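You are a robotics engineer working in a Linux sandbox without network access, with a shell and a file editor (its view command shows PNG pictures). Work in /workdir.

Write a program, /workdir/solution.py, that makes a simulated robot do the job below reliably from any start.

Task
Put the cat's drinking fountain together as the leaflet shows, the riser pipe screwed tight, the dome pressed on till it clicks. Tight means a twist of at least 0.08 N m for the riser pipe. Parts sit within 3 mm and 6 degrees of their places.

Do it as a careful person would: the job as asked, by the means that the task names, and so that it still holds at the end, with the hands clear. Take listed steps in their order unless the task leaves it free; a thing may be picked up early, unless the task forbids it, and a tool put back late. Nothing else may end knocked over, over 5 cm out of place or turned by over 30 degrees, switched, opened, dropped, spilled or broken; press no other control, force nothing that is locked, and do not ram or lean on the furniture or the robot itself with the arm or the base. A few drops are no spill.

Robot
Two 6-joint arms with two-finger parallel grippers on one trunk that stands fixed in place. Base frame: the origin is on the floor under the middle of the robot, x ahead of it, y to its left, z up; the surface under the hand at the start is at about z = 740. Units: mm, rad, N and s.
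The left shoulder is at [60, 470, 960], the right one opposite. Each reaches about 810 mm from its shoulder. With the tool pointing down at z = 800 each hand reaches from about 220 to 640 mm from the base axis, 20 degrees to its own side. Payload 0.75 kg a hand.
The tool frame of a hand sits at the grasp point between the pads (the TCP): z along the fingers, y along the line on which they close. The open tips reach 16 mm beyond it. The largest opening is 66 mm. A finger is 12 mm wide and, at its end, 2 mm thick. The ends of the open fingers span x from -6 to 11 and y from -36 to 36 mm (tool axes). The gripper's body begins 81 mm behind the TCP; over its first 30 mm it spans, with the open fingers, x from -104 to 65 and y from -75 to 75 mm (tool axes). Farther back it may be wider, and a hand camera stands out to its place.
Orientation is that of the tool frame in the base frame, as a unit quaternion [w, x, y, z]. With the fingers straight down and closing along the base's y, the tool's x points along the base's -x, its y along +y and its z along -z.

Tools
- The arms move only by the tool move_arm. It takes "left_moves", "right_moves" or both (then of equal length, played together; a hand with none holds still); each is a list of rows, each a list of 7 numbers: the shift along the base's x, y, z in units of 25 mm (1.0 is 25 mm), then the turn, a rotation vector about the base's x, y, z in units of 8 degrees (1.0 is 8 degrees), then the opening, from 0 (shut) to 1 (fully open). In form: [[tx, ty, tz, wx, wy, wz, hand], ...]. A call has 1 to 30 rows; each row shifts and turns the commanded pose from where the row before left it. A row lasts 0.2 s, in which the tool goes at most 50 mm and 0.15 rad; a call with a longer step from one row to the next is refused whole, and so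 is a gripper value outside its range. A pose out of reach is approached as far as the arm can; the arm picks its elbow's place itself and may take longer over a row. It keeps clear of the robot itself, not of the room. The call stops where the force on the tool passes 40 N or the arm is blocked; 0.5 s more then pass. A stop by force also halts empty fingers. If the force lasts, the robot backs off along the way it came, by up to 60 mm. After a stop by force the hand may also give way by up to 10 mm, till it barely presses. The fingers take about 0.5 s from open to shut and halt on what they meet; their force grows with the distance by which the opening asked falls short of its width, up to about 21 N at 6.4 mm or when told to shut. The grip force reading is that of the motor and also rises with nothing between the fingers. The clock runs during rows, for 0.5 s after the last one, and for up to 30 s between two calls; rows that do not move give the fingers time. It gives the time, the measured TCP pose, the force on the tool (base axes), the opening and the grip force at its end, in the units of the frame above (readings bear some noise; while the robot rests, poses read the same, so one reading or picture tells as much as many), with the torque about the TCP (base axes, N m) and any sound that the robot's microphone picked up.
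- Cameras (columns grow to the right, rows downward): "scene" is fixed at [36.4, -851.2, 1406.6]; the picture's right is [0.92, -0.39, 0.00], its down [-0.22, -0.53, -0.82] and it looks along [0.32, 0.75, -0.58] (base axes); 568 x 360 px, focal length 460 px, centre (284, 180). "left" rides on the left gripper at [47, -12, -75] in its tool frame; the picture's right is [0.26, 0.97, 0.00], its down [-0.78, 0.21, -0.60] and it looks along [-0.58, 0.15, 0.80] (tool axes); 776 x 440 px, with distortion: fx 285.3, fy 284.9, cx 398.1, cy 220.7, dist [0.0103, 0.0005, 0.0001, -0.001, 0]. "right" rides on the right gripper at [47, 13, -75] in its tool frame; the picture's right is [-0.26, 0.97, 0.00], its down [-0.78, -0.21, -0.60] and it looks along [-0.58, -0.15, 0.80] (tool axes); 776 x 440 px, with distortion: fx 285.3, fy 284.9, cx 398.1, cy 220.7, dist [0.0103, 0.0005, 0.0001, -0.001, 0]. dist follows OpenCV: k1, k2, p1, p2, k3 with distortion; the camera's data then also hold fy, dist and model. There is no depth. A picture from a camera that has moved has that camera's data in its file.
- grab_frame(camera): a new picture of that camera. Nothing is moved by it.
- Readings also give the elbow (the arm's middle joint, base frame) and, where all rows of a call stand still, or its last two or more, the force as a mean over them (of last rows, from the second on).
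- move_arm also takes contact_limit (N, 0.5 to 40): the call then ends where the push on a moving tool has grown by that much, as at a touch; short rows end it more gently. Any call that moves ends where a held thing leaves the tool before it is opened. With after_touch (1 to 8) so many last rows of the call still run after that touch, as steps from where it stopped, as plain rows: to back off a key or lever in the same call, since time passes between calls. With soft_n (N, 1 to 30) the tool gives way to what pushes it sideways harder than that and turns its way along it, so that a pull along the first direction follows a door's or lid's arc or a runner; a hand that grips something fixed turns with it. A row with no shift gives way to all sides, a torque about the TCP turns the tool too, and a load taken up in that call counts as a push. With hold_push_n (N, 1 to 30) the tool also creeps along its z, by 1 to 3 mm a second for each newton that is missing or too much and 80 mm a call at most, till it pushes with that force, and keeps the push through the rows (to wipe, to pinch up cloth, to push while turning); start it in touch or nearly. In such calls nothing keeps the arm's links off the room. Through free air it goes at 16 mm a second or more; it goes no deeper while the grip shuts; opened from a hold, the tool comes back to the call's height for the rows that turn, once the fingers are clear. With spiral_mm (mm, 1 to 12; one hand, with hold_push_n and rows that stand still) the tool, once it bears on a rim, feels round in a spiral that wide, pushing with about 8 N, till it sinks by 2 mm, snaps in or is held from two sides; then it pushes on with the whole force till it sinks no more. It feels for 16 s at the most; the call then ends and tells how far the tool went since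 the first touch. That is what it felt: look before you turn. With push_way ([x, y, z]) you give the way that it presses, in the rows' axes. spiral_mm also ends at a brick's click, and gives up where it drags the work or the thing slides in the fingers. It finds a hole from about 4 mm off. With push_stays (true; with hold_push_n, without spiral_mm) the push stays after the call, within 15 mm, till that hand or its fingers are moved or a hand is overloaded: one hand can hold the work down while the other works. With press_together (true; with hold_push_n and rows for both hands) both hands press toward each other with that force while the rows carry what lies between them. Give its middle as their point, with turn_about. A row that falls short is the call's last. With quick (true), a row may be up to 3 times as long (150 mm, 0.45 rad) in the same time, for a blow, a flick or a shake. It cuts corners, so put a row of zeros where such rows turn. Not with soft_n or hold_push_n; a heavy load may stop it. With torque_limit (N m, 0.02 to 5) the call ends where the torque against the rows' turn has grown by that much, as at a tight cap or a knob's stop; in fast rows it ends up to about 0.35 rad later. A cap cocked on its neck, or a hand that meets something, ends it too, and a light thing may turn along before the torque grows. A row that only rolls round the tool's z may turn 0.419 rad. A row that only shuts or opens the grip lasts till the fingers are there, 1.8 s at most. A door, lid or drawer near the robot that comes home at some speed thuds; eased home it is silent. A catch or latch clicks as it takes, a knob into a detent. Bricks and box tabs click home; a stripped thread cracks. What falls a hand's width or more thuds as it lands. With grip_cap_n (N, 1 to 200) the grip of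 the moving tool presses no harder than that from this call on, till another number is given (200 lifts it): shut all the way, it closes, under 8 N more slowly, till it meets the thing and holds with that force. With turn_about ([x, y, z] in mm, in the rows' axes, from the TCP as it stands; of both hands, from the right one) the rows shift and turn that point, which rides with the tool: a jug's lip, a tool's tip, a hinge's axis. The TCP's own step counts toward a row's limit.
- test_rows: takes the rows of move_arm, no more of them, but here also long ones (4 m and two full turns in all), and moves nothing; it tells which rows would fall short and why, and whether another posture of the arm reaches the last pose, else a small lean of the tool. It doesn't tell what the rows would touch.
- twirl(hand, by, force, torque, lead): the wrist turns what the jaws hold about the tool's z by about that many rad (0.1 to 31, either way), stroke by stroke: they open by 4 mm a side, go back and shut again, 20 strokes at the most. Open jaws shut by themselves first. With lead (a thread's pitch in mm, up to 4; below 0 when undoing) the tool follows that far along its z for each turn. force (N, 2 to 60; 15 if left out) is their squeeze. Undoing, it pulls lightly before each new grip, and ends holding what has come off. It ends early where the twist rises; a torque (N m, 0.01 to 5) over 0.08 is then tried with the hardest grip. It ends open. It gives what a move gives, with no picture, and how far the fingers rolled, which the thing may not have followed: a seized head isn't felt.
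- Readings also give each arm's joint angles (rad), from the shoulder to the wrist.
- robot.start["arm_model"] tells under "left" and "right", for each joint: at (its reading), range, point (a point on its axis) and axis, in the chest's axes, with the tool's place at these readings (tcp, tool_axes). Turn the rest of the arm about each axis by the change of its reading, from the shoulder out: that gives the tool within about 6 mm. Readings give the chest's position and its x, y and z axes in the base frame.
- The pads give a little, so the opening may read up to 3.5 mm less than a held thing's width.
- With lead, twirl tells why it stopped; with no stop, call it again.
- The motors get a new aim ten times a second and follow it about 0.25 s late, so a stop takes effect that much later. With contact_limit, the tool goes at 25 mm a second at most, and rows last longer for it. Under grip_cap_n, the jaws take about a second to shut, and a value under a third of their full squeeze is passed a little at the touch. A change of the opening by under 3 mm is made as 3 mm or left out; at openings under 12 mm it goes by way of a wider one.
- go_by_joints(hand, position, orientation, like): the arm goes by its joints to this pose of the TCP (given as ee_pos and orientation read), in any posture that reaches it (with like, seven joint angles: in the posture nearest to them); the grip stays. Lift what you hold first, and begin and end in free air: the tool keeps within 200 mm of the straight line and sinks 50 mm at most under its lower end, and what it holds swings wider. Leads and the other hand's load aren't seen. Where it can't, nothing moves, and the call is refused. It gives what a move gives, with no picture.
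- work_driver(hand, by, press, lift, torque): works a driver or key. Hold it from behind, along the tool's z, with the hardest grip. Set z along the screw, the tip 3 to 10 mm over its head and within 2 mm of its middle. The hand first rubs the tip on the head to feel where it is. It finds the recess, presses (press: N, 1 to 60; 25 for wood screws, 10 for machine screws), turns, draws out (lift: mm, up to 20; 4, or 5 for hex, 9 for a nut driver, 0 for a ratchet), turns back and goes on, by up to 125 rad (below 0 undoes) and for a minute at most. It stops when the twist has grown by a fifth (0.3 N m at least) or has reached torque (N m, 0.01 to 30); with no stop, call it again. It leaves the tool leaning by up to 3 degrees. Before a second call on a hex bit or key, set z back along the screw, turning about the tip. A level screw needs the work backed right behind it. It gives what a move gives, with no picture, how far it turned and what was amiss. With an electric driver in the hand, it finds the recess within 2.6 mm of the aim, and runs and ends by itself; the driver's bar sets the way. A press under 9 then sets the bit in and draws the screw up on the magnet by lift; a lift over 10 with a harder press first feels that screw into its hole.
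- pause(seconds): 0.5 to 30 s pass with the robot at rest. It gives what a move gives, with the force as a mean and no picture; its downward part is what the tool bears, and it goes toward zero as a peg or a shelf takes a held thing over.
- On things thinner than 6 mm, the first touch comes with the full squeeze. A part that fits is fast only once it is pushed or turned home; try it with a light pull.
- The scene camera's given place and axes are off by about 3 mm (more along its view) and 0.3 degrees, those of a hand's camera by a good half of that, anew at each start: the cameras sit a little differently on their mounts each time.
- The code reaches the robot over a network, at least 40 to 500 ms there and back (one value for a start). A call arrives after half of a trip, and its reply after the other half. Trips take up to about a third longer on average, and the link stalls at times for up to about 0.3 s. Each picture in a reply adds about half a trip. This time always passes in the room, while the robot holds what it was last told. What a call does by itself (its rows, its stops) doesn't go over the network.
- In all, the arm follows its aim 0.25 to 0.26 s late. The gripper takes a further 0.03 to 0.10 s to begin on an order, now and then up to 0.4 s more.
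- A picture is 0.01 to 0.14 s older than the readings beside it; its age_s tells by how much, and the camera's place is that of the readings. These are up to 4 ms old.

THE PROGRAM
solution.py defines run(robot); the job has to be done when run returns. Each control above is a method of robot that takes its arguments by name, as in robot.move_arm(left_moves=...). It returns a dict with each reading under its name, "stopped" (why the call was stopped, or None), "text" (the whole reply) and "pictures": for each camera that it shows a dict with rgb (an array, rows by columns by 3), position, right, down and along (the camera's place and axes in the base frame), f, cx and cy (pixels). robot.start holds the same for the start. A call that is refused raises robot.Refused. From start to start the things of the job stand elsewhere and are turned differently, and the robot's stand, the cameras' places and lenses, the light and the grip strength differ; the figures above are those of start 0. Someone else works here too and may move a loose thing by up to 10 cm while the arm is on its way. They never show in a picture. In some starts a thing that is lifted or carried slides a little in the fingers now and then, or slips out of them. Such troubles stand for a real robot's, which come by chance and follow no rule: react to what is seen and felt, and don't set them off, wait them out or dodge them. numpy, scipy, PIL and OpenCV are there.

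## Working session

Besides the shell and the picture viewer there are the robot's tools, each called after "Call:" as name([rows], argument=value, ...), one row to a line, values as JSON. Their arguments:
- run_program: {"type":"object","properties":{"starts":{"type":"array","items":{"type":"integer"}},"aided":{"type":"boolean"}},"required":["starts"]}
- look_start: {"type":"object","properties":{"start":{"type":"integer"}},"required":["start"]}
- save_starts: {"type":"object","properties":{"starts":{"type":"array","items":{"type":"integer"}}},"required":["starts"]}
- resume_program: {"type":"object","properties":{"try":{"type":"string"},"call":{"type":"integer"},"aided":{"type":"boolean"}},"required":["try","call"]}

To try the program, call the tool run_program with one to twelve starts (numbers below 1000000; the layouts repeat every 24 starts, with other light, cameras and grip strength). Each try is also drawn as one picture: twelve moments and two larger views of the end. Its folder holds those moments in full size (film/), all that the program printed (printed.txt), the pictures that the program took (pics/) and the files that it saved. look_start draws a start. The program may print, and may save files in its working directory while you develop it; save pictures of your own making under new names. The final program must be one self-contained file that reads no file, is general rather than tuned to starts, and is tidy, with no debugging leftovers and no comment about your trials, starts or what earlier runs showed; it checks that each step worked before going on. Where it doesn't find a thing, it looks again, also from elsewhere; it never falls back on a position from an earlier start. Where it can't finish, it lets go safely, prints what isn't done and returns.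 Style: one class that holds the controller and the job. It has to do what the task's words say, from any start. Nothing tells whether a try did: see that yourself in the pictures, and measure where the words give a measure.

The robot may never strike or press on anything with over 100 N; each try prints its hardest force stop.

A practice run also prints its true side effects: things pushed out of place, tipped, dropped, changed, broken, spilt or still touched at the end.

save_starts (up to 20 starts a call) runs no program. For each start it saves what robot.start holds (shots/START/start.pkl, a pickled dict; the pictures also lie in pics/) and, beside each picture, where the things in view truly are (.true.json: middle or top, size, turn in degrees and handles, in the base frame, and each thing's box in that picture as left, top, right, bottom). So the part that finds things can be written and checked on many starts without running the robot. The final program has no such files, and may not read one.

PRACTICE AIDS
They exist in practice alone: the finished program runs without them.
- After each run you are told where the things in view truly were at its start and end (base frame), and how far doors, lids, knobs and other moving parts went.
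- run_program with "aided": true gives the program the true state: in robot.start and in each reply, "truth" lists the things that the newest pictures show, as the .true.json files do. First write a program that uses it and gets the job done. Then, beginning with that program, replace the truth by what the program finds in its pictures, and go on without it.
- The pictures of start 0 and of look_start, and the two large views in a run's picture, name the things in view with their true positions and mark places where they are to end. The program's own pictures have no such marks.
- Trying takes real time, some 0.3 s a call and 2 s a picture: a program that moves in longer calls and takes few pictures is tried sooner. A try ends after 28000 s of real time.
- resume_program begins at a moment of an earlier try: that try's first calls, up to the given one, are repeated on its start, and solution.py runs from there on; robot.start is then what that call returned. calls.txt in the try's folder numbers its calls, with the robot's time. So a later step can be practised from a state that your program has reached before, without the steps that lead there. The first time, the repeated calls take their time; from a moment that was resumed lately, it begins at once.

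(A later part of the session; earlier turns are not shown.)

```bash
cd /workdir; ls; wc -l src/*; cat src/k_class.py
```

```text
audit.py
ba.py
ba2.py
base_ex.py
build.py
data.py
dev.py
dev1.py
e1.py
e2.py
ed.py
ed1.py
ev.py
fs.py
gs.py
hc.py
kin.py
mo.py
mont.py
off.py
old
par.json
pg.py
pics
rep.sh
runs
shapes.py
shots
sl.py
solution.py
src
start0
sub.py
summ.py
summ.txt
sv.py
t1.py
t10.py
t11.py
t12.py
t13.py
t14.py
t15.py
t16.py
t17.py
t18.py
t19.py
t2.py
t20.py
t21.py
t22.py
t23.py
t24.py
t25.py
t26.py
t3.py
t4.py
t5.py
t6.py
t7.py
t8.py
t9.py
tr.pkl
tt.py
tw.sh
util.py
vis.py
zo.py
  175 src/a_geometry.py
  149 src/b_shapes.py
  252 src/c_vision.py
  332 src/k_class.py
  137 src/m_motion.py
  152 src/p_job.py
  288 src/q_parts.py
   34 src/z_run.py
 1519 total


# -------------------------------------------------------------------------------------------- the job

ORDER = ('basin', 'pump', 'foam 1', 'foam 2', 'pipe', 'deck', 'filter 1', 'filter 2', 'dish', 'spacer', 'saucer', 'dome')
PARTS = ('basin', 'deck', 'dish', 'saucer', 'filter 1', 'filter 2', 'pipe', 'dome', 'foam 1', 'foam 2', 'pump', 'spacer')
TRAYS = {'tray 1': 'deck', 'tray 2': 'dish'}
FOUND_AFTER = {'tray 1': ['deck'], 'dish': ['deck'], 'tray 2': ['dish'], 'spacer': ['deck', 'dish', 'saucer'], 'dome': ['saucer']}
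THINGS = PARTS + tuple(TRAYS) + ('socket',)
JOINTS, FLEX, MOUNT, DRIFT = slice(0, 6), slice(6, 12), slice(12, 18), slice(18, 24)
ARM_SPREAD = np.r_[.02, .02, .02, .05, .03, .035, 0, .0015, .0025, .01, .01, 0, 1.5, 1.5, 1.8, .003, .003, .003,
                   .5, .5, .5, .0015, .0015, .0015]
PICTURE_SPREAD = np.r_[.1, .1, .15, .0007, .0007, .0007]
SLIP_SPREAD = np.r_[.4, .25, .4, .007, .025, .007]
OUTLINE_SPREAD = np.r_[.12, .12, .25, .003, .003, .001]
MASSES = {'pump': .07, 'deck': .13, 'dish': .19}
FIRST_WEIGHT, FAR_WEIGHT = .03, .1     # what a first sighting, and a later one from afar, count for
SAFE_HEIGHT = 925.
PITCH, TIGHT, BEARING = 1.5, .08, 2.5
PAD = np.array([3.8, 0, 10.])


def pocket(height, length, width, inset=4.2, beyond=0.):
    """A close fit round a part's foot, met at that height above the seat; a size of 0 says that there is play that way."""
    size = np.array([length, width])
    return Record(height=height, past=max(height - 3.5, 3.6), corner=size / 2, tilt=np.minimum(5.5 / np.maximum(size, 1), .21),
                  inset=inset, beyond=beyond, dip=3.8, back=6, play=0)


def peg(height, radius):
    """A close fit in a part's bore."""
    return Record(height=height, past=height - 2.5, corner=np.full(2, .7 * radius), tilt=np.full(2, .085),
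                  inset=-1.1, beyond=0., dip=2.5, back=6, play=0)


def wide(height, play=2., depth=2.5, back=6):
    """A fit that is met by sight alone and passed at that depth; a part that catches is drawn back and tried aside by the play."""
    return Record(height=height, past=height - depth, corner=np.zeros(2), inset=0, back=back, play=play)


def task(on, seats, gates, width, hold, force, yaws=(0, np.pi), leans=(0, .1, .2, .3, .4, .5, .6, -.1, -.2), give=0):
    """How a part goes in: its seats on another part, the fits on its way down, and how it is held; the first lean is the best."""
    return Record(on=on, seats=seats, gates=gates, width=width, hold=hold, force=force, yaws=yaws, leans=leans, give=give)


ROUND = np.arange(24) * np.pi / 12
TASKS = {
    'pump': task('basin', [(0, 0, 6)], [pocket(9, 44, 36)], 36, (0, 0, 22), 200),
    'foam': task('basin', [(34.55, 0, 6), (-34.55, 0, 6)], [pocket(9, 16, 0, 3.2, 1.8)], 32.5, (0, 0, 21), 12, give=4.5),
    'pipe': task('pump', [(0, 0, 32.4)], [wide(9, .7, 4, 1)], 16, (0, 0, 72), 200, ROUND, (0,)),
    'deck': task('basin', [(0, 0, 42)], [wide(91), peg(80, 8.5), wide(20)], 30, (0, 0, 13), 200, ROUND),
    'filter': task('deck', [(55, 0, 4.6), (-55, 0, 4.6)], [pocket(4.2, 45, 90)], 45, (-20, 0, 14), 12,
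                   (np.pi / 2, -np.pi / 2), (.26, .35, .45, .55, .18, .1, 0)),
    'dish': task('basin', [(0, 0, 56)], [wide(73), peg(61.5, 8.5), wide(6)], 29.4, (0, 0, 19), 200, ROUND),
    'spacer': task('dish', [(0, 0, 26)], [wide(51), peg(40, 9)], 27, (0, 0, 13), 15, ROUND),
    'saucer': task('spacer', [(0, 0, 22)], [wide(29), peg(18, 9)], 26.8, (0, 0, 14), 15, ROUND),
    'dome': task('pipe', [(0, 0, 85)], [wide(10)], 39.6, (0, 0, 9), 200, ROUND),
}


def shape_of(name, held=False):
    kind = name.split()[0]
    return held and SHAPES.get('held ' + kind) or SHAPES[kind]


class Fountain:
    def __init__(self, robot):
        self.robot = robot
        self.arms = {
            hand: Record(name=hand, slot=24 * k, error=np.zeros(24), q=None, read_bias=np.zeros(6), opening=FULL_OPENING,
                         calibrated=False,
                         lead=np.c_[np.zeros(6), SLACK], lead_cov=np.array([np.diag([0, (.2 * s) ** 2]) for s in SLACK]))
            for k, hand in enumerate(HANDS)}
        self.things = {name: Record(name=name, slot=48 + 6 * k, shape=shape_of(name), task=TASKS.get(name.split()[0]),
                                    parent=None, offset=None, clarity=0., seat=None, home=None, higher=0.)
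                       for k, name in enumerate(THINGS)}
        self.covariance = np.diag(np.r_[ARM_SPREAD, ARM_SPREAD, np.zeros(6 * len(THINGS))] ** 2)
        self.done, self.seen, self.clicked, self.witness = [], {}, False, None
        self.take_readings(robot.start)
        for hand, arm in self.arms.items():
            arm.mount = inverse(forward(hand, arm.q)) @ make_view(robot.start['pictures'][hand]).pose
            self.find_aim(hand)

    # ------------------------------------------------------------------------------------------ belief

    def weight(self, hand, q):
        return weight_torque(hand, q, sum(MASSES.get(name, 0) for name, thing in self.things.items() if thing.parent == hand))

    def joint_error(self, hand, q):
        error = self.arms[hand].error
        return error[JOINTS] + error[FLEX] * (self.weight(hand, q) - USUAL_LOAD)

    def tool(self, hand):
        """Where the tool truly is."""
        arm = self.arms[hand]
        return nudged(forward(hand, arm.q + self.joint_error(hand, arm.q)), arm.error[DRIFT])

    def joints_for(self, hand, T):
        """The joint readings at which the tool truly is at T."""
        q = solve_joints(hand, nudged(T, -self.arms[hand].error[DRIFT]))
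        return q - self.joint_error(hand, q - self.arms[hand].error[JOINTS])

    def note_joints(self, hand, q):
        """Takes new joint angles; what was learnt of the error at the old ones fades with the way gone."""
        arm = self.arms[hand]
        if arm.q is not None:
            kept = np.exp(-np.linalg.norm((q - arm.q) * [1, 1, .6, .6, .4, .3]) / .5)
            own = arm.slot + np.arange(24)[DRIFT]
            arm.error[DRIFT] *= kept
            self.covariance[own] *= kept
            self.covariance[:, own] *= kept
            self.covariance[own, own] += (1 - kept ** 2) * ARM_SPREAD[DRIFT] ** 2
        arm.q = q

    def where(self, name):
        if name is None or name in HANDS:
            return self.tool(name) if name else np.eye(4)
        return self.where(self.things[name].parent) @ self.things[name].offset

    def sensitivity(self, name, point):
        """The twist, at a point, of a tool or thing per change of the belief."""
        rates = np.zeros((6, len(self.covariance)))
        if name in HANDS:
            arm = self.arms[name]
            J = jacobian(name, arm.q + self.joint_error(name, arm.q))
            rates[:, arm.slot:arm.slot + 24] = np.c_[J, J * (self.weight(name, arm.q) - USUAL_LOAD), np.zeros((6, 6)), np.eye(6)]
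        elif name:
            thing = self.things[name]
            rates = self.sensitivity(thing.parent, self.where(name)[:3, 3])
            rates[:, thing.slot:thing.slot + 6] = in_axes(self.where(thing.parent))
        return carry_over(point - self.where(name)[:3, 3]) @ rates

    def attach(self, name, parent, T, spread):
        """Believes afresh that a thing is at T, and that it goes along with parent: a hand, a thing or None."""
        thing = self.things[name]
        own = thing.slot + np.arange(6)
        base = self.where(parent)
        axes = in_axes(base)
        thing.parent, thing.offset, thing.shape = parent, inverse(base) @ T, shape_of(name, parent in HANDS)
        self.covariance[own] = self.covariance[:, own] = 0
        self.covariance[np.ix_(own, own)] = axes.T @ np.diag(np.square(spread)) @ axes

    def loosen(self, name, spread):
        """Allows for a thing's having moved; what is held moves about the pads, in the tool's axes."""
        thing = self.things[name]
        own = thing.slot + np.arange(6)
        rates = carry_over(thing.offset[:3, 3] - PAD) if thing.parent in HANDS else in_axes(self.where(thing.parent)).T
        self.covariance[np.ix_(own, own)] += rates @ np.diag(np.square(spread)) @ rates.T

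    def forget(self, name):
        thing = self.things[name]
        thing.parent, thing.offset, thing.shape, thing.clarity = None, None, shape_of(name), 0.

    def known(self, name):
        thing = self.things[name]
        return thing.offset is not None and (thing.parent not in self.things or self.known(thing.parent))

    def fingers(self, hand):
        return [(FINGERS[side], self.tool(hand) @ pose((0, side * self.arms[hand].gap / 2, 0))) for side in (1, -1)]

    # ------------------------------------------------------------------------------------------ seeing

    def take_view(self, hand, picture=None):
        arm = self.arms[hand]
        view = make_view(picture or self.robot.grab_frame(camera=hand)['pictures'][hand])
        q = solve_joints(hand, view.pose @ inverse(arm.mount))
        arm.read_bias += .5 * (q - arm.read - arm.read_bias)
        self.note_joints(hand, q)
        view.hand, view.pose = hand, self.camera(hand)
        rows, columns = view.rgb.shape[:2]
        pixels = np.stack(np.meshgrid(np.arange(2, columns, 4), np.arange(2, rows, 4)), -1).reshape(-1, 2)
        far = np.c_[(pixels - view.centre) / view.focal, np.ones(len(pixels))] * 200
        free = in_sight(view, view.pose, far, [(shape, T, 3.) for shape, T in self.fingers(hand)])
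        view.free = cv2.resize(np.float32(free).reshape(-1, len(range(2, columns, 4))), (columns, rows))
        return view

    def camera(self, hand):
        arm = self.arms[hand]
        return self.tool(hand) @ nudged(arm.mount, arm.error[MOUNT])

    def camera_sensitivity(self, hand):
        rates = self.sensitivity(hand, self.camera(hand)[:3, 3])
        rates[:, self.arms[hand].slot + np.arange(24)[MOUNT]] = in_axes(self.tool(hand))
        return rates

    def screens(self, but=()):
        """All that may hide something, with the margins to keep from it."""
        return ([(shape, T, 2.5) for hand in HANDS for shape, T in self.fingers(hand)]
                + [(thing.shape, self.where(name), 1.) for name, thing in self.things.items()
                   if self.known(name) and name not in but and name not in TRAYS])

    def match(self, view, shapes, poses, rates, screens, starts=None, **options):
        """Fits shapes whose poses depend on the belief by these rates; changes nothing."""
        view.pose = self.camera(view.hand)
        rates = np.vstack([self.camera_sensitivity(view.hand)] + rates)
        covariance = rates @ self.covariance @ rates.T + np.diag(np.r_[PICTURE_SPREAD, np.tile(OUTLINE_SPREAD, len(shapes))] ** 2)
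        if starts is None:
            starts = []
            for k, (shape, T) in enumerate(zip(shapes, poses), 1):
                relative = np.zeros((6, len(covariance)))
                relative[:, :6], relative[:, 6 * k:6 * k + 6] = -carry_over(T[:3, 3] - view.pose[:3, 3]), np.eye(6)
                spread = np.sqrt(np.diag(relative @ covariance @ relative.T))
                pixel = np.linalg.norm(T[:3, 3] - view.pose[:3, 3]) / view.focal[0]
                span = 3 * spread[:3].max()
                starts.append(align(view, shape, T, span, min(3 * spread[5], np.pi / 2)) if span > 7 * pixel else T)
        result = fit(view, shapes, poses, starts, covariance, screens, **options)
        result.rates, result.covariance = rates, covariance
        result.sought = [start is not T for start, T in zip(starts, poses)]
        return result

    def match_things(self, view, names, starts=None, shapes=None):
        poses = [self.where(name) for name in names]
        return self.match(view, shapes or [self.things[name].shape for name in names], poses,
                          [self.sensitivity(name, T[:3, 3]) for name, T in zip(names, poses)], self.screens(names), starts)

    def absorb(self, view, result, weight=1.):
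        """Corrects the belief by a match."""
        link = self.covariance @ result.rates.T
        gain = weight * link @ np.linalg.inv(np.eye(len(result.matrix)) + weight * result.matrix @ result.covariance)
        change = gain @ result.vector
        self.covariance -= gain @ result.matrix @ link.T
        self.covariance = (self.covariance + self.covariance.T) / 2
        for arm in self.arms.values():
            arm.error += change[arm.slot:arm.slot + 24]
        for thing in self.things.values():
            if thing.offset is not None:
                thing.offset = nudged(thing.offset, change[thing.slot:thing.slot + 6])
        view.pose = self.camera(view.hand)

    def shown(self, view, name, but=()):
        """How many points of a thing's outline the picture should show, and what share of all they are."""
        T = self.where(name)
        points = outline(view, self.things[name].shape, T, 4.)[0]
        count = in_sight(view, T, points, self.screens([name, *but])).sum()
        return count, count / max(len(points), 1)

    def calibrate_camera(self, view):
        """Tells from the open fingers how the camera sits on its hand."""
        shapes, poses = map(list, zip(*self.fingers(view.hand)))
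        rates = [self.sensitivity(view.hand, T[:3, 3]) for T in poses]
        result = self.match(view, shapes, poses, rates, [], poses, reaches=(16, 10, 6, 3.5, 2))
        if min(score.share for score in result.scores) > .75 and result.surprise < 40:
            self.absorb(view, result)
            return True
        return False

    def is_landmark(self, view, name):
        """Whether a thing is seen from near and steep enough to go by; the pipe gives way to a part held on it."""
        ray, held = view.pose[:3, 3] - self.where(name)[:3, 3], self.held_by(view.hand)
        if name == 'pipe' and held and self.things[held].shape.bore:
            if (np.abs(self.where(held)[:3, 3] - self.where(name)[:3, 3]) < (10, 10, 80)).all():
                return False
        return np.linalg.norm(ray) < min(520, 2.2 * ray[2])

    def observe(self, view, wanted=None, weight=1.):
        """Corrects the belief by the things that the picture shows as expected; tells which these are."""
        names = [name for name in PARTS if self.known(name) and self.shown(view, name)[0] >= 16
                 and (name == wanted or self.is_landmark(view, name))]
        while names:
            result = self.match_things(view, names)
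            shares = [score.share * (score.count >= 12) - (.5 + .16 * sought if name == 'basin' else .7)
                      for name, score, sought in zip(names, result.scores, result.sought)]
            if min(shares) >= 0:
                self.absorb(view, result, weight)
                self.seen = {name: score.share for name, score in zip(names, result.scores)}
                return names
            del names[int(np.argmin(shares))]
        self.seen = {}
        return names

    def ground(self, name, x, y):
        """The height of what a loose thing stands on, and the doubt about it."""
        if name == 'basin' or name in TRAYS:
            return TABLE, .1
        if name in TRAYS.values():
            return TABLE + 4, .3
        trays = [transform(inverse(self.where(tray)), (x, y, TABLE)) for tray in TRAYS if self.known(tray)]
        if any((np.abs(point) < SHAPES['tray'].high).all() for point in trays):
            return TABLE + 4, .3
        return (TABLE, .3) if len(trays) == 2 else (TABLE + 2, 2)

    def detect(self, view, name):
        """Seeks a thing that stands anywhere in the picture; an earlier sighting that was clearer stands."""
        if not all(map(self.known, FOUND_AFTER.get(name, ()))):
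            return
        thing = self.things[name]
        shape = Record(**{**vars(thing.shape), 'curves': thing.shape.plain})
        earlier, thing.offset = (thing.offset, self.covariance.copy()), None
        if name in TRAYS:
            places, span = [self.where(TRAYS[name])[:2, 3]], 100
        else:
            places, span = blobs(view, shape, self.screens(), 3), shape.mark[4]
        rates = self.camera_sensitivity(view.hand)[2]
        best, zoom = None, .045 * (np.sqrt(rates @ self.covariance @ rates) * shape.radius > 300)
        for x, y in places:
            start = align(view, shape, upright(x, y, self.ground(name, x, y)[0]), span, np.pi / 2, zoom)
            height, doubt = self.ground(name, *start[:2, 3])
            T = drawn_in(view, start, (height - start[2, 3]) / (view.pose[2, 3] - start[2, 3]))
            spread = [30, 30, doubt, .002, .002, .3]
            self.attach(name, None, T, spread)
            result = self.match_things(view, [name], [start], [shape])
            score, visible = result.scores[0], self.shown(view, name, self.done)[1]
            clarity = (score.share - .6) * np.sqrt(score.count)
            enough = visible > .45 and score.share > 1 - .45 * visible if name in TRAYS else visible > .6 and score.share > .7
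            if enough and score.count >= 16 and result.surprise < 30 and clarity > thing.clarity:
                thing.clarity, best = clarity, (T, spread, result)
        thing.offset, self.covariance = earlier
        if best:
            self.attach(name, None, *best[:2])
            self.absorb(view, best[2], FIRST_WEIGHT)

    def sight(self, hand, name):
        """Takes a picture and tells whether it shows a thing, allowing for its having shifted a little."""
        view = self.take_view(hand)
        if name in self.observe(view, name):
            return True
        if not self.known(name) or self.shown(view, name)[0] < 16:
            return False
        before, trials = self.covariance, []
        for size, least in ((0, .38 if name == 'basin' else .48), (3, .6), (10, .66)):
            tipping = .01 * size * (self.things[name].parent is not None)
            self.covariance = before.copy()
            self.loosen(name, size * SLIP_SPREAD if self.things[name].parent in HANDS
                        else [size, size, 50 * tipping, tipping, tipping, .02 * size])
            result = self.match_things(view, [name])
            trials.append((result.scores[0].share * (result.scores[0].count >= 12) - least, self.covariance, result))
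        merit, covariance, result = max(trials, key=lambda trial: trial[0])
        self.covariance = covariance if merit >= 0 else before
        if merit >= 0:
            self.absorb(view, result)
            self.seen[name] = result.scores[0].share
        return merit >= 0
```

```bash
cd /workdir; cat t26.py; cat src/c_vision.py
```

```text
from off import *
import re,copy,random,collections
random.seed(int(sys.argv[1])); np.random.seed(int(sys.argv[1]))
cases=[]
for d in sorted(glob.glob('runs/043_*')):
    L=open(d+'/log.txt').read().split('\n'); name=None; k=0
    for l in L:
        m=re.match(r'=== put (.*) at call',l)
        if m: name=m.group(1); k=0
        elif l.startswith('==='): name=None
        m=re.match(r'\s+\[(\d+)\] \w+ saw',l)
        if m and name and k<2 and name in l: k+=1; cases.append((d[5:],int(m.group(1)),name))
random.shuffle(cases); res=collections.defaultdict(list)
for run,call,name in cases[:int(sys.argv[2])]:
    f,view=load(run,call); hand=view.hand
    if f.things[name].parent!=hand: continue
    f.take_view=lambda hand:view
    if not f.sight(hand,name): continue
    ref=f.things[name].offset.copy()
    for tw_ in ([0,0,4,0,0,0],[0,0,7,0,0,0],[4*random.choice((1,-1)),0,1,0,0,0],[0,0,0,0,.12*random.choice((1,-1)),0],[1,0,3,0,.25*random.choice((1,-1)),0]):
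        g,v=load(run,call); g.take_view=lambda hand:v
        t=np.array(tw_,float); g.things[name].offset=pose(PAD)@inverse(pose(t[:3],rot(t[3:])))@pose(-PAD)@ref
        t0=time.time(); ok=g.sight(hand,name); e=difference(g.things[name].offset,ref)
        good=np.linalg.norm(e[:3])<1.5 and np.linalg.norm(e[3:5])<.03
        res[name.split()[0]].append('.' if ok and good else 'W' if ok else 'n')
        if ok and not good: print(run,call,name,tw_,tw(e),round(g.seen[name],2),round(f.seen[name],2),flush=True)
    res[name.split()[0]].append(' ')
for k,v in res.items(): print(k,''.join(v))


# ------------------------------------------------------------------------------------------- pictures

CHANNELS = {'light': (.34, .33, .33), 'red': (1, 0, 0), 'blue': (-1, 0, .6), 'yellow': (.5, .5, -1), 'green': (-.5, 1, -.5),
            'orange': (1, -.5, -.5), 'teal': (-1, .5, .5), 'white': (1.5, 0, -.8)}


def make_view(picture):
    axes = Rotation.from_matrix(np.array([picture['right'], picture['down'], picture['along']]).T).as_matrix()
    return Record(pose=pose(picture['position'], axes), rgb=np.asarray(picture['rgb'], np.float32), layers={},
                  focal=np.array([picture['f'], picture.get('fy', picture['f'])]),
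                  centre=np.array([picture['cx'], picture['cy']]) - .5, distortion=picture.get('dist', np.zeros(5)))


def layer(view, channel, blur=.7):
    if (channel, blur) not in view.layers:
        view.layers[channel, blur] = cv2.GaussianBlur(view.rgb @ np.float32(CHANNELS[channel]), (0, 0), blur)
    return view.layers[channel, blur]


def slope(view, channel, blur):
    """The channel's gradient, levelled off so that strong edges count alike."""
    if (channel, -blur) not in view.layers:
        g = np.dstack(np.gradient(layer(view, channel, blur))[::-1]) * np.float32(blur)
        view.layers[channel, -blur] = view.free[..., None] * g / np.sqrt((g ** 2).sum(2, keepdims=True) + 40)
    return view.layers[channel, -blur]


def project(view, X):
    """Pixels of points given in the camera's axes."""
    x, y = (np.clip(X[..., k] / np.maximum(X[..., 2], 1), -4, 4) for k in (0, 1))
    k1, k2, p1, p2, k3 = view.distortion
    r = x * x + y * y
    swell = 1 + r * (k1 + r * (k2 + r * k3))
    return np.stack([x * swell + 2 * p1 * x * y + p2 * (r + 2 * x * x),
                     y * swell + 2 * p2 * x * y + p1 * (r + 2 * y * y)], -1) * view.focal + view.centre


def sample(image, pixels, border=cv2.BORDER_REPLICATE):
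    values = cv2.remap(image, pixels.reshape(len(pixels), -1, 2).astype(np.float32), None, cv2.INTER_LINEAR, borderMode=border)
    return values.reshape(pixels.shape[:-1] + image.shape[2:])


def hidden(shape, points, eye, margin, beyond=False):
    """Whether the shape, grown by margin, lies on the way from the eye to each point (all in its own axes)."""
    rays = points - eye
    covered = np.zeros(len(points), bool)
    nearest = np.clip(-(rays @ eye) / (rays ** 2).sum(1), 0, 9 if beyond else 1)
    close = np.linalg.norm(eye + nearest[:, None] * rays, axis=1) < np.hypot(shape.radius, max(shape.high[2], -shape.low[2])) + 9
    for planes in shape.solids if close.any() else ():
        rate = rays[close] @ planes[:, :3].T + 1e-9
        t = (margin - planes[:, :3] @ eye - planes[:, 3]) / rate
        covered[close] |= np.where(rate < 0, t, 0).max(1) < np.where(rate > 0, t, 9).min(1).clip(None, 9 if beyond else 1)
    if shape.bore and not beyond:
        radius, low, high = shape.bore
        through = np.ones(len(points), bool)
        for z in (high, np.maximum(points[:, 2], low)):
            crossing = eye + rays * ((z - eye[2]) / (rays[:, 2] - 1e-9))[:, None]
            through &= np.hypot(*crossing.T[:2]) < radius - margin
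        covered &= ~through
    return covered


def in_sight(view, T, points, screens):
    """Which points of a thing at T lie in the picture and behind none of the screens (shape, pose, margin)."""
    X = transform(inverse(view.pose) @ T, points)
    pixels = project(view, X)
    seen = (X[:, 2] > 25) & (pixels > 4).all(1) & (pixels < np.array(view.rgb.shape[1::-1]) - 5).all(1)
    for shape, place, margin in screens:
        if seen.any():
            back = inverse(place)
            seen[seen] = ~hidden(shape, transform(back @ T, points[seen]), transform(back, view.pose[:3, 3]), margin)
    return seen


def outline(view, shape, T, spacing):
    """Points along the curves that the shape doesn't hide itself, with inward normals in the picture."""
    C = inverse(view.pose) @ T
    eye = inverse(C)[:3, 3]
    pieces = []
    for index, line in enumerate(shape.curves):
        corners = line.points
        if line.role != 'edge':
            ahead = corners.mean(0) - eye
            across = np.cross(ahead, (.6, .8, 0))
            basis = np.array([across, np.cross(ahead, across), ahead])
            X = (corners - eye) @ (basis.T / np.linalg.norm(basis, axis=1))
            if X[:, 2].min() < 1:
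                continue
            corners = corners[cv2.convexHull(np.float32(X[:, :2] / X[:, 2:]), returnPoints=False, clockwise=True)[:, 0]]
        sides = np.roll(corners, -1, 0) - corners
        rays = corners + sides / 2 - eye
        lengths = np.linalg.norm(np.cross(sides, rays), axis=1) / (rays ** 2).sum(1) * view.focal[0] + 1e-9
        ends = np.cumsum(lengths)
        count = int(np.clip(ends[-1] / spacing, 10, 250))
        along = (np.arange(count) + .5) * ends[-1] / count
        k = np.searchsorted(ends, along)
        points = corners[k] + sides[k] * (1 - (ends[k] - along) / lengths[k])[:, None]
        keep = ~hidden(shape, points, eye, -.6, beyond=line.role == 'skyline')
        pieces.append(np.c_[points, sides[k] / np.linalg.norm(sides[k], axis=1)[:, None], np.full(count, index)][keep])
    table = np.vstack(pieces + [np.zeros((0, 7))])
    points = table[:, :3]
    tangents = project(view, transform(C, points + .05 * table[:, 3:6])) - project(view, transform(C, points))
    normals = tangents[:, ::-1] * [1, -1] / (np.linalg.norm(tangents, axis=1)[:, None] + 1e-12)
    return points, normals, table[:, 6].astype(int)


def signed(line, steps):
    return line.sign * steps if line.sign else np.abs(steps)


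def find_edges(view, shape, T, screens, reach):
    """For each outline point in sight: the point, its normal, the likeliest edge pixel nearby, its clarity and trust."""
    points, normals, curves = outline(view, shape, T, 4.)
    seen = in_sight(view, T, points, screens)
    points, normals, curves = points[seen], normals[seen], curves[seen]
    pixels = project(view, transform(inverse(view.pose) @ T, points))
    strength = np.zeros(len(points))
    offsets = np.arange(-reach - 1.5, reach + 1.6, .5)
    for index in np.unique(curves):
        own, line = curves == index, shape.curves[index]
        n = normals[own, None, None]
        strips = pixels[own, None, None] + offsets[:, None, None] * n + np.arange(-1, 2)[:, None] * n[..., ::-1] * [1, -1]
        profile = sample(layer(view, line.channel), strips).mean(2)
        step = signed(line, profile[:, 4:] - profile[:, :-4]) / 2
        before, peak, after = step[:, :-2], step[:, 1:-1], step[:, 2:]
        merit = np.where((peak >= before) & (peak > after), peak, 0) * np.exp(-(offsets[3:-3] / reach) ** 2)
        best = np.arange(len(merit)), merit.argmax(1)
        between = (before - after)[best] / np.minimum((before - 2 * peak + after)[best], -1e-6)
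        pixels[own] += (offsets[3:-3][best[1]] + .25 * between.clip(-1, 1))[:, None] * normals[own]
        strength[own] = peak[best] * (merit[best] > 0) / line.contrast
    return points, normals, pixels, np.clip(strength - .6, 0, 1), np.array([line.trust for line in shape.curves])[curves]


def find_dots(view, shape, T, screens):
    """The like for the small dark holes; each counts once along each of the picture's axes."""
    wider = [(other, place, margin + 3) for other, place, margin in screens] + [(shape, T, -.3)]
    points = shape.dots[in_sight(view, T, shape.dots, wider)]
    if not len(points):
        return points, np.zeros((0, 2)), np.zeros((0, 2)), np.zeros(0), np.zeros(0)
    C = inverse(view.pose) @ T
    patch = np.array([(x, y, 0) for x in range(-6, 7) for y in range(-6, 7) if x * x + y * y <= 36]) * .75
    centres = points.copy()
    for _ in range(3):
        grey = sample(layer(view, 'light'), project(view, transform(C, centres[:, None] + patch)))
        light, dark = np.percentile(grey, 60, axis=1), grey.min(1)
        mass = np.maximum((.6 * light + .4 * dark)[:, None] - grey, 0) + 1e-9
        mass /= mass.sum(1, keepdims=True)
        centres += mass @ patch
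    weights = np.clip((light - dark - 10) / 25, 0, 1) * (mass @ (patch ** 2).sum(1) < 5.3)
    return (np.repeat(points, 2, 0), np.tile(np.eye(2), (len(points), 1)),
            np.repeat(project(view, transform(C, centres)), 2, 0), np.repeat(weights, 2), np.full(2 * len(points), 3.))


def drawn_in(view, T, share):
    """T moved toward the camera by that share of the way."""
    return pose(share * (view.pose[:3, 3] - T[:3, 3])) @ T


def align(view, shape, T, span, swing, zoom=0.):
    """The best match of the outline within span mm and swing rad of T, and within zoom of its size; coarse to fine."""
    pixel = np.linalg.norm(T[:3, 3] - view.pose[:3, 3]) / view.focal[0]
    swing = 0 if shape.is_round else swing
    step = max(span / 9, 1.5 * pixel)
    while True:
        blur = round(max(1.2, .6 * step / pixel), 1)
        grid = np.arange(-np.ceil(span / step), np.ceil(span / step) + 1) * step
        shifts = np.array([(x, y, 0) for x in grid for y in grid])
        turn = 1.6 * step / shape.radius
        best = -np.inf, T
        for angle, nearer in product(np.linspace(-swing, swing, 2 * int(np.ceil(swing / turn)) + 1), {0, zoom, -zoom}):
            trial = nudged(drawn_in(view, T, nearer), [0, 0, 0, 0, 0, angle])
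            points, normals, curves = outline(view, shape, trial, max(5., 2 * blur))
            X = transform(inverse(view.pose) @ trial, points)[:, None] + shifts @ view.pose[:3, :3]
            score = np.zeros(len(shifts))
            for index in np.unique(curves):
                own, line = curves == index, shape.curves[index]
                slopes = sample(slope(view, line.channel, blur), project(view, X[own]), cv2.BORDER_CONSTANT)
                score += signed(line, np.einsum('psk,pk->ps', slopes, normals[own])).sum(0)
            score /= np.sqrt(len(points) + 1)
            if score.max() > best[0]:
                best = score.max(), pose(shifts[score.argmax()]) @ trial
        T = best[1]
        if step < 2 * pixel:
            return T
        span, swing, step, zoom = 1.2 * step, min(swing, 1.2 * turn), max(step / 3, 1.5 * pixel), zoom / 2


def pixel_rates(view, points, normals, origin):
    """How far world points move along their normals in the picture, per twist about origin."""
    X = transform(inverse(view.pose), points)
    scaled = normals * view.focal / X[:, 2:]
    rate = np.c_[scaled, -(scaled * X[:, :2]).sum(1) / X[:, 2]] @ view.pose[:3, :3].T
    return np.c_[rate, np.cross(points - origin, rate)]


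def fit(view, shapes, expected, starts, covariance, screens, reaches=(7, 5, 3.5, 2.5, 2)):
    """Fits the camera and the shapes to the picture, given the covariance of their twists from where they are expected.

    Gives the poses, the picture's information (matrix and vector), and for each shape how many points
    were in sight and the share of them that met an edge."""
    camera = view.pose
    expected, poses = [camera] + expected, [camera] + starts
    twists = np.concatenate([difference(a, b) for a, b in zip(poses, expected)])
    for reach in reaches:
        carried = poses[0] @ inverse(camera)
        matches = []
        for k, shape in enumerate(shapes, 1):
            cover = [(other, carried @ place, margin) for other, place, margin in screens]
            cover += [(other, poses[j], 1.) for j, other in enumerate(shapes, 1) if j != k]
            found = [find_edges(view, shape, poses[k], cover, reach)]
            if reach < 4:
                found.append(find_dots(view, shape, poses[k], cover))
            matches.append([np.concatenate(column) for column in zip(*found)])
        for cutoff in (1.5 * reach, reach, max(.7 * reach, 1.5)):
            matrix, vector, scores = np.zeros_like(covariance), np.zeros(len(covariance)), []
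            for k, (points, normals, pixels, weights, trust) in enumerate(matches, 1):
                points = transform(poses[k], points)
                miss = ((pixels - project(view, transform(inverse(view.pose), points))) * normals).sum(1)
                trust = trust * weights * np.maximum(1 - (miss / cutoff) ** 2, 0) ** 2 / (.5 * reach) ** 2
                J = np.zeros((len(points), len(covariance)))
                J[:, :6] = -pixel_rates(view, points, normals, poses[0][:3, 3])
                J[:, 6 * k:6 * k + 6] = pixel_rates(view, points, normals, poses[k][:3, 3])
                matrix += J.T @ (J * trust[:, None])
                vector += J.T @ (trust * (miss + J @ twists))
                scores.append(Record(count=len(points), share=((np.abs(miss) < 1.2) & (weights > .2)).sum() / max(len(points), 1)))
            twists = covariance @ np.linalg.solve(np.eye(len(covariance)) + matrix @ covariance, vector)
            poses = [nudged(T, twist) for T, twist in zip(expected, twists.reshape(-1, 6))]
            view.pose = poses[0]
    view.pose = camera
    surprise = twists @ np.linalg.solve(covariance, twists)
    return Record(poses=poses[1:], camera=poses[0], matrix=matrix, vector=vector, scores=scores, surprise=surprise)


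def blobs(view, shape, screens, count):
    """Places on the table and within reach where the shape's mark shows, the plainest first."""
    channel, sign, height, radius, _ = shape.mark
    step = max(2., radius / 6)
    grid = np.stack(np.meshgrid(np.arange(150, 740, step), np.arange(-700, 700, step), [TABLE + 2 + height]), -1)[:, :, 0]
    pixels = project(view, transform(inverse(view.pose), grid))
    valid = sample(view.free, pixels, cv2.BORDER_CONSTANT)
    values = sign * sample(layer(view, channel), pixels) * valid
    (inner, seen), (outer, around) = [[cv2.GaussianBlur(image, (0, 0), share * radius / step) for image in (values, valid)]
                                      for share in (.55, 1.4)]
    contrast = (inner / (seen + .01) - outer / (around + .01)) * np.minimum(seen, .7) / .7
    peaks = (contrast == cv2.dilate(contrast, np.ones((7, 7)))) & (contrast > 4) & ((inner > 0) | (sign < 0))
    peaks &= np.minimum(*[np.linalg.norm(grid - shoulder(hand), axis=2) for hand in HANDS]) < 750
    places = grid[peaks][np.argsort(-contrast[peaks])]
    for other, T, margin in screens:
        places = places[~hidden(other, transform(inverse(T), places), transform(inverse(T), view.pose[:3, 3]), margin, True)]
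    return places[:count, :2]
```

```bash
cd /workdir; cat src/q_parts.py; cat src/z_run.py
```

```text
    # ------------------------------------------------------------------------------------------- parts

    def plan_grip(self, name):
        """The easiest hand, hold and seat for a part that leave the fingers room at both ends."""
        thing = self.things[name]
        task, start, base = thing.task, self.where(name), self.where(thing.task.on)
        taken = [self.things[other].seat[:3, 3] for other in self.done if self.things[other].task is task]
        seats = [upright(*place, turn) for place in task.seats if not any(np.allclose(place, other) for other in taken)
                 for turn in (ROUND[::2] if thing.shape.is_round else (0, np.pi))]
        ways = []
        for hand, yaw, lean in product(HANDS, task.yaws, task.leans):
            grip = upright(0, 0, thing.higher, yaw) @ pointing_down(task.hold, 0, lean) @ pose(-PAD)
            if self.reaches(hand, start @ grip, .03) and self.reaches(hand, raised(start @ grip, 25), .01):
                q = self.joints_for(hand, start @ grip)
                for seat in seats:
                    if all(self.reaches(hand, raised(base @ seat @ grip, h), .03) for h in (0, task.gates[0].height + 20)):
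                        r = self.joints_for(hand, base @ seat @ grip)
                        cost = (60 * abs(lean - task.leans[0]) + 20 * (lean < task.leans[0])
                                + sum(3 * abs(joints[5]) + 10 * abs(joints[3]) + 10 / joints[2] for joints in (q, r)))
                        ways.append(Record(cost=cost, hand=hand, grip=grip, seat=seat))
        best = None
        for way in sorted(ways, key=lambda way: way.cost):
            if best and way.cost > best.cost:
                break
            room = self.room(start @ way.grip, task.width + 8, [name])
            way.opening = task.width + np.clip(2 * room, 8, 16)
            way.cost += 8 * max(0, 5 - min(room, self.room(base @ way.seat @ way.grip, task.width + 6, [name])))
            if not best or way.cost < best.cost:
                best = way
        if not best:
            raise InterruptedError(f"I can't reach the {name}")
        return best

    def look_ahead(self, name):
        """Sights the work with the empty hand, if the other hand saw it last or the part will hide the pipe."""
        way = self.plan_grip(name)
        if way.hand != self.witness:
            self.loosen('basin', [5, 5, 0, 0, 0, .02])
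        elif name not in TRAYS.values():
            return
        self.things[name].seat, self.arms[way.hand].opening = way.seat, FULL_OPENING
        T = self.seat(name, self.things[name].task.gates[0].height + 10) @ way.grip
        for height in (903, 940, 970):
            self.travel(way.hand, within_reach(way.hand, raised(T, height - T[2, 3])))
            if self.sight(way.hand, 'pipe' if 'pipe' in self.done else 'basin'):
                return
        self.forget('basin')
        self.find('basin')
        self.draw_basin_near()

    def pick(self, name):
        """Takes a part up and sees how it lies in the fingers; gives the hand, or None if that failed."""
        thing = self.things[name]
        self.find(name)
        self.look_ahead(name)
        self.witness = None
        way = self.approach(name, self.plan_grip)
        hand, thing.seat = way.hand, way.seat
        if not self.take_hold(name, way, thing.task.width - thing.task.give, thing.task.force):
            if self.arms[hand].gap > thing.task.width:
                thing.higher = 2.5 - thing.higher
            self.let_go(hand, way.opening)
            return None
        held = inverse(self.tool(hand)) @ self.where(name)
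        held[1, 3] = 0
        if name == 'pipe' and not self.known('socket'):
            self.attach('socket', None, self.where(name), np.zeros(6))
        thing.home = self.where(name) if thing.parent is None else thing.home
        self.attach(name, hand, self.tool(hand) @ held, [1, 1, 1, .015, .015, .015])
        self.move(hand, within_reach(hand, raised(self.tool(hand), 25), 592), step=8, free=False)
        self.move(hand, within_reach(hand, raised(self.tool(hand), 30)), step=15)
        self.sight(hand, name)
        return hand

    def seat(self, name, height=0.):
        """Where a part belongs, or so far above it; what goes over the pipe follows the pipe."""
        thing = self.things[name]
        T = raised(self.where(thing.task.on) @ thing.seat, height)
        if thing.shape.bore:
            pipe = self.where('pipe')
            T[:2, 3] = transform(pipe, (0, 0, min(T[2, 3] - pipe[2, 3], 95)))[:2]
        return T

    def offset_from_seat(self, name):
        T = self.where(name)
        height = T[2, 3] - self.seat(name)[2, 3]
        return difference(T, self.seat(name, height)) + [0, 0, height, 0, 0, 0]

    def holding(self, name, height, aside=(0, 0)):
        """The tool's pose that has a held part so far above its seat."""
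        return pose((*aside, 0)) @ self.seat(name, height) @ inverse(self.things[name].offset)

    def line_up(self, hand, name, height, aside):
        """Holds a part over its seat, by sight."""
        for _ in range(4):
            self.move(hand, self.holding(name, height, aside), step=6)
            self.loosen(name, .6 * SLIP_SPREAD)
            self.sight(hand, name)
            miss = self.offset_from_seat(name)
            if np.linalg.norm(miss[:2] - aside) < 1.5 and np.linalg.norm(miss[3:]) < .015:
                break

    def tipped(self, name, gate, side, height, inset=0., share=1.):
        """The tool's pose that has a held part's corner on that side lowest, so far above its place and inward of it."""
        corner = np.r_[side * gate.corner, 0]
        turn = share * np.r_[(side * gate.tilt)[::-1] * [-1, 1], 0]
        T = self.seat(name, height) @ pose(corner - inset * np.r_[side, 0], rot(turn)) @ pose(-corner)
        return T @ inverse(self.things[name].offset)

    def tuck(self, hand, name, gate, attempt):
        """Dips one corner of a held part into a close fit, slides it up to the side and rights it."""
        def ease(side):
            T = self.tipped(name, gate, side, gate.height, gate.inset)
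            return (min(self.room(T, self.arms[hand].gap, [name]), 3) + 10 * self.reaches(hand, T, .03)
                    + self.joints_for(hand, T)[2] + .03 * (seat[:2, 3] @ seat[:2, :2] @ side))

        seat = self.things[name].seat
        side = sorted(np.sign(gate.corner) * list(product((1, -1), repeat=2)), key=ease)[-1 - attempt % 2]
        push = self.level_push(hand, 1.4 * np.sign(gate.inset) * self.seat(name)[:3, :2] @ side)
        low, beyond = gate.height - gate.dip, gate.beyond * (1 + attempt / 4)
        self.settle(hand, self.tipped(name, gate, side, gate.height + 6, gate.inset))
        self.watch(hand, name)
        self.move(hand, self.tipped(name, gate, side, low, gate.inset), step=3, free=False)
        self.move(hand, self.tipped(name, gate, side, low, -beyond), step=2, free=False, push=push)
        self.move(hand, self.tipped(name, gate, side, low - .5, -beyond / 2, 0), step=5, free=False, push=push)

    def watch(self, hand, name):
        """Sees how a held part lies now, and where the basin stands."""
        self.loosen(name, SLIP_SPREAD)
        self.loosen('basin', [.3, .3, 0, 0, 0, .003])
        return self.sight(hand, name)

    def lower_past(self, hand, name, gate):
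        """Gets a held part past a height at which it may catch."""
        for attempt, way in enumerate([(0, 0), (0, 0), (1, 0), (-1, 0), (0, 1), (0, -1)]):
            aside = gate.play * self.seat(name)[:2, :2] @ way
            if gate.inset:
                self.tuck(hand, name, gate, attempt)
            else:
                self.line_up(hand, name, gate.height + (gate.back - 1 if attempt else 5), aside)
            self.move(hand, self.holding(name, max(gate.past - 6, -3), aside), step=3, free=False)
            self.watch(hand, name)
            miss = self.offset_from_seat(name)
            highest_edge = miss[2] + np.abs(miss[3:] @ self.seat(name)[:3, :2]) @ gate.corner[::-1]
            if highest_edge + max(0, np.linalg.norm(miss[:2]) - 3) < gate.past:
                return True
            self.move(hand, raised(self.tool(hand), gate.back), step=3, free=False)
        return False

    def put(self, hand, name):
        """Carries a held part over and lowers it onto its seat."""
        gates = self.things[name].task.gates
        self.travel(hand, self.holding(name, gates[0].height + 20))
        self.watch(hand, name)
        if name not in TRAYS.values() and not set(self.seen) & set(self.done):
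            return False
        if not all(self.lower_past(hand, name, gate) for gate in gates):
            return False
        if name != 'pipe':
            self.move(hand, self.holding(name, -3), step=4, free=False)
        return True

    def twist(self, hand, pads, rolls, load=0.):
        """Rolls the hand about its pads on to these angles, bearing down; gives the mean of the twist read at each."""
        readings = []
        for roll in rolls:
            goal = raised(pads, -roll * PITCH / 6.28 - .6 * load) @ upright(0, 0, 0, roll) @ pose(-PAD)
            self.move(hand, goal, step=20, free=False, push=(0, 0, -load))
            readings.append(-self.tool(hand)[:3, 2] @ self.reply[hand + '_wrist_torque'])
        return np.mean(readings)

    def wind_back(self, hand):
        """Brings the open fingers round the pipe with the wrist turned back; gives the pose at which the pads are to grip."""
        self.grip(hand, 40)
        for _ in range(3):
            pads = pointing_down(transform(self.where('pipe'), TASKS['pipe'].hold))
            pads = pads @ upright(0, 0, 0, -2.4 - self.joints_for(hand, pads @ pose((0, 0, -PAD[2])))[5])
            self.move(hand, pads @ upright(0, 0, 0, -.4) @ pose(-PAD))
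            self.loosen('pipe', [.3, .3, 1, .01, .01, 0])
            if not self.sight(hand, 'pipe'):
                return None
            miss = transform(self.where('pipe'), TASKS['pipe'].hold) - transform(self.tool(hand), PAD)
            if (np.abs(miss) < (2, 2, 3)).all():
                break
        return pads

    def screw(self, hand):
        """Turns the pipe till two strokes have found it tight, in a grip that slips before the thread would strip."""
        pipe = self.where('pipe')
        if self.held_by(hand):
            self.twist(hand, self.holding('pipe', 3) @ pose(PAD), [1, 2], BEARING)
        self.attach('pipe', 'pump', pipe, [1, 1, 1, .02, .02, .02])
        steps, friction, force, tight = .1 * np.arange(1, 6), [], 16, 0
        for _ in range(10):
            pads = self.wind_back(hand)
            if pads is None:
                return False
            friction.append(self.twist(hand, pads, steps[::2] - .5))
            self.grip(hand, 0, force)
            axis = transform(self.where('basin'), (0, 0, 120))[:2]
            pads[:3, 3] = *(axis + np.clip(pads[:2, 3] - axis, -1, 1)), transform(self.tool(hand), PAD)[2]
            for roll in takewhile(lambda _: self.arms[hand].gap > 13, np.arange(1, 5) * 1.15):
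                if self.twist(hand, pads, [roll], BEARING) > np.mean(friction) + .07:
                    twist = self.twist(hand, pads, roll + steps, BEARING) - np.mean(friction)
                    tight += twist > TIGHT + .025
                    if twist > TIGHT:
                        force += 2
                        break
            if tight == 2:
                return True
        return False

    def press(self, hand, name):
        """Presses on the dome with the shut fingertips, harder and harder, till it clicks."""
        yaw = yaw_of(self.tool(hand)) + np.pi
        touch = pointing_down(transform(self.where(name), (0, 0, 22)), yaw) @ pose((-PAD[0], 0, -TIP))
        self.arms[hand].opening = 0
        self.move(hand, raised(touch, 15), step=8)
        self.move(hand, raised(touch, 4), step=4)
        self.move(hand, touch, step=3, free=False)
        for force in (10, 16, 21, 26, 30, 30):
            if not self.clicked:
                self.take_readings(self.robot.move_arm(**{hand + '_moves': [[0] * 7] * 8}, hold_push_n=force))
        self.move(hand, raised(touch, 50), step=8)

    def release(self, hand, name):
        thing = self.things[name]
        self.attach(name, thing.task.on, self.where(name), [1, 1, 1, .02, .02, .02])
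        self.loosen('basin', [.5, .5, 0, 0, 0, .004])
        if thing.shape.bore:
            self.loosen('pipe', [.3, .3, .1, .01, .01, 0])
        self.let_go(hand, min(thing.task.width + 7, FULL_OPENING))

    def put_back(self, hand, name):
        """Stands a held part where it was taken from."""
        thing = self.things[name]
        self.travel(hand, raised(thing.home @ inverse(thing.offset), 20))
        self.watch(hand, name)
        self.move(hand, raised(thing.home @ inverse(thing.offset), -2), step=4, free=False)
        self.attach(name, None, thing.home, [2, 2, .3, .002, .002, .03])
        self.let_go(hand, min(thing.task.width + 12, FULL_OPENING))

    def seated(self, hand, name):
        """Whether a part that was let go is seen in its place."""
        self.arms[hand].opening = FULL_OPENING
        for rise in (25, 40):
            self.move(hand, within_reach(hand, raised(self.tool(hand), rise)))
            if self.sight(hand, name):
                thing, miss, self.witness = self.things[name], self.offset_from_seat(name), hand
                if (np.linalg.norm(miss[:2]) < 2.8 and -6 < miss[2] < 3 + 2 * (name in ('pump', 'dome'))
                        and np.linalg.norm(miss[3:5]) < min(.1, 2 / thing.shape.radius) and abs(miss[5]) < .09
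                        and (self.seen[name] > .8 or 'foam' not in name)):
                    self.attach(name, thing.parent, raised(self.where(name), -miss[2]), [.7, .7, .2, .01, .01, .01])
                    return True
                self.loosen(name, [1, 1, 1, .02, .02, .02])
        return False

    def fit_in(self, name):
        """One go at a part, from where it lies to its place; tells whether it is fitted."""
        if name == 'pipe' and self.things[name].parent == 'pump' and np.abs(self.offset_from_seat(name)[:3]).max() < 6:
            hand = self.approach(name, self.plan_grip).hand
        else:
            hand = self.pick(name)
            if not hand:
                return False
            self.clicked = False
            if not self.put(hand, name):
                self.put_back(hand, name)
                return False
        tight = name != 'pipe' or self.screw(hand)
        self.release(hand, name)
        if not self.seated(hand, name):
            return False
        if name == 'dome' and not self.clicked:
            self.press(hand, name)
            return self.seated(hand, name) and self.clicked
        return tight

    def install(self, name):
        for _ in range(4):
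            try:
                if self.fit_in(name):
                    return
            except InterruptedError as setback:
                print(setback)
                self.forget(name)
        raise RuntimeError(f"I can't fit the {name}")


    def work(self):
        self.survey(('basin', 'deck', 'dish', *TRAYS) + PARTS[3:], thorough=True)
        self.find('basin')
        self.find('deck')
        self.draw_basin_near()
        self.done.append('basin')
        for name in ORDER[1:]:
            self.install(name)
            self.done.append(name)

    def clear_hands(self):
        """Sets down what is still held and lifts the open hands away from the work."""
        for hand in HANDS:
            try:
                if self.held_by(hand):
                    self.put_back(hand, self.held_by(hand))
                self.grip(hand, FULL_OPENING)
                self.park(hand)
            except (InterruptedError, self.robot.Refused) as trouble:
                print(trouble)

    def run(self):
        try:
            self.work()
        except Exception as trouble:
            print(trouble)
        self.clear_hands()
        undone = [name for name in ORDER if name not in self.done]
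        print('Not done: ' + ', '.join(undone) if undone else 'The fountain is put together.')


def run(robot):
    Fountain(robot).run()
```

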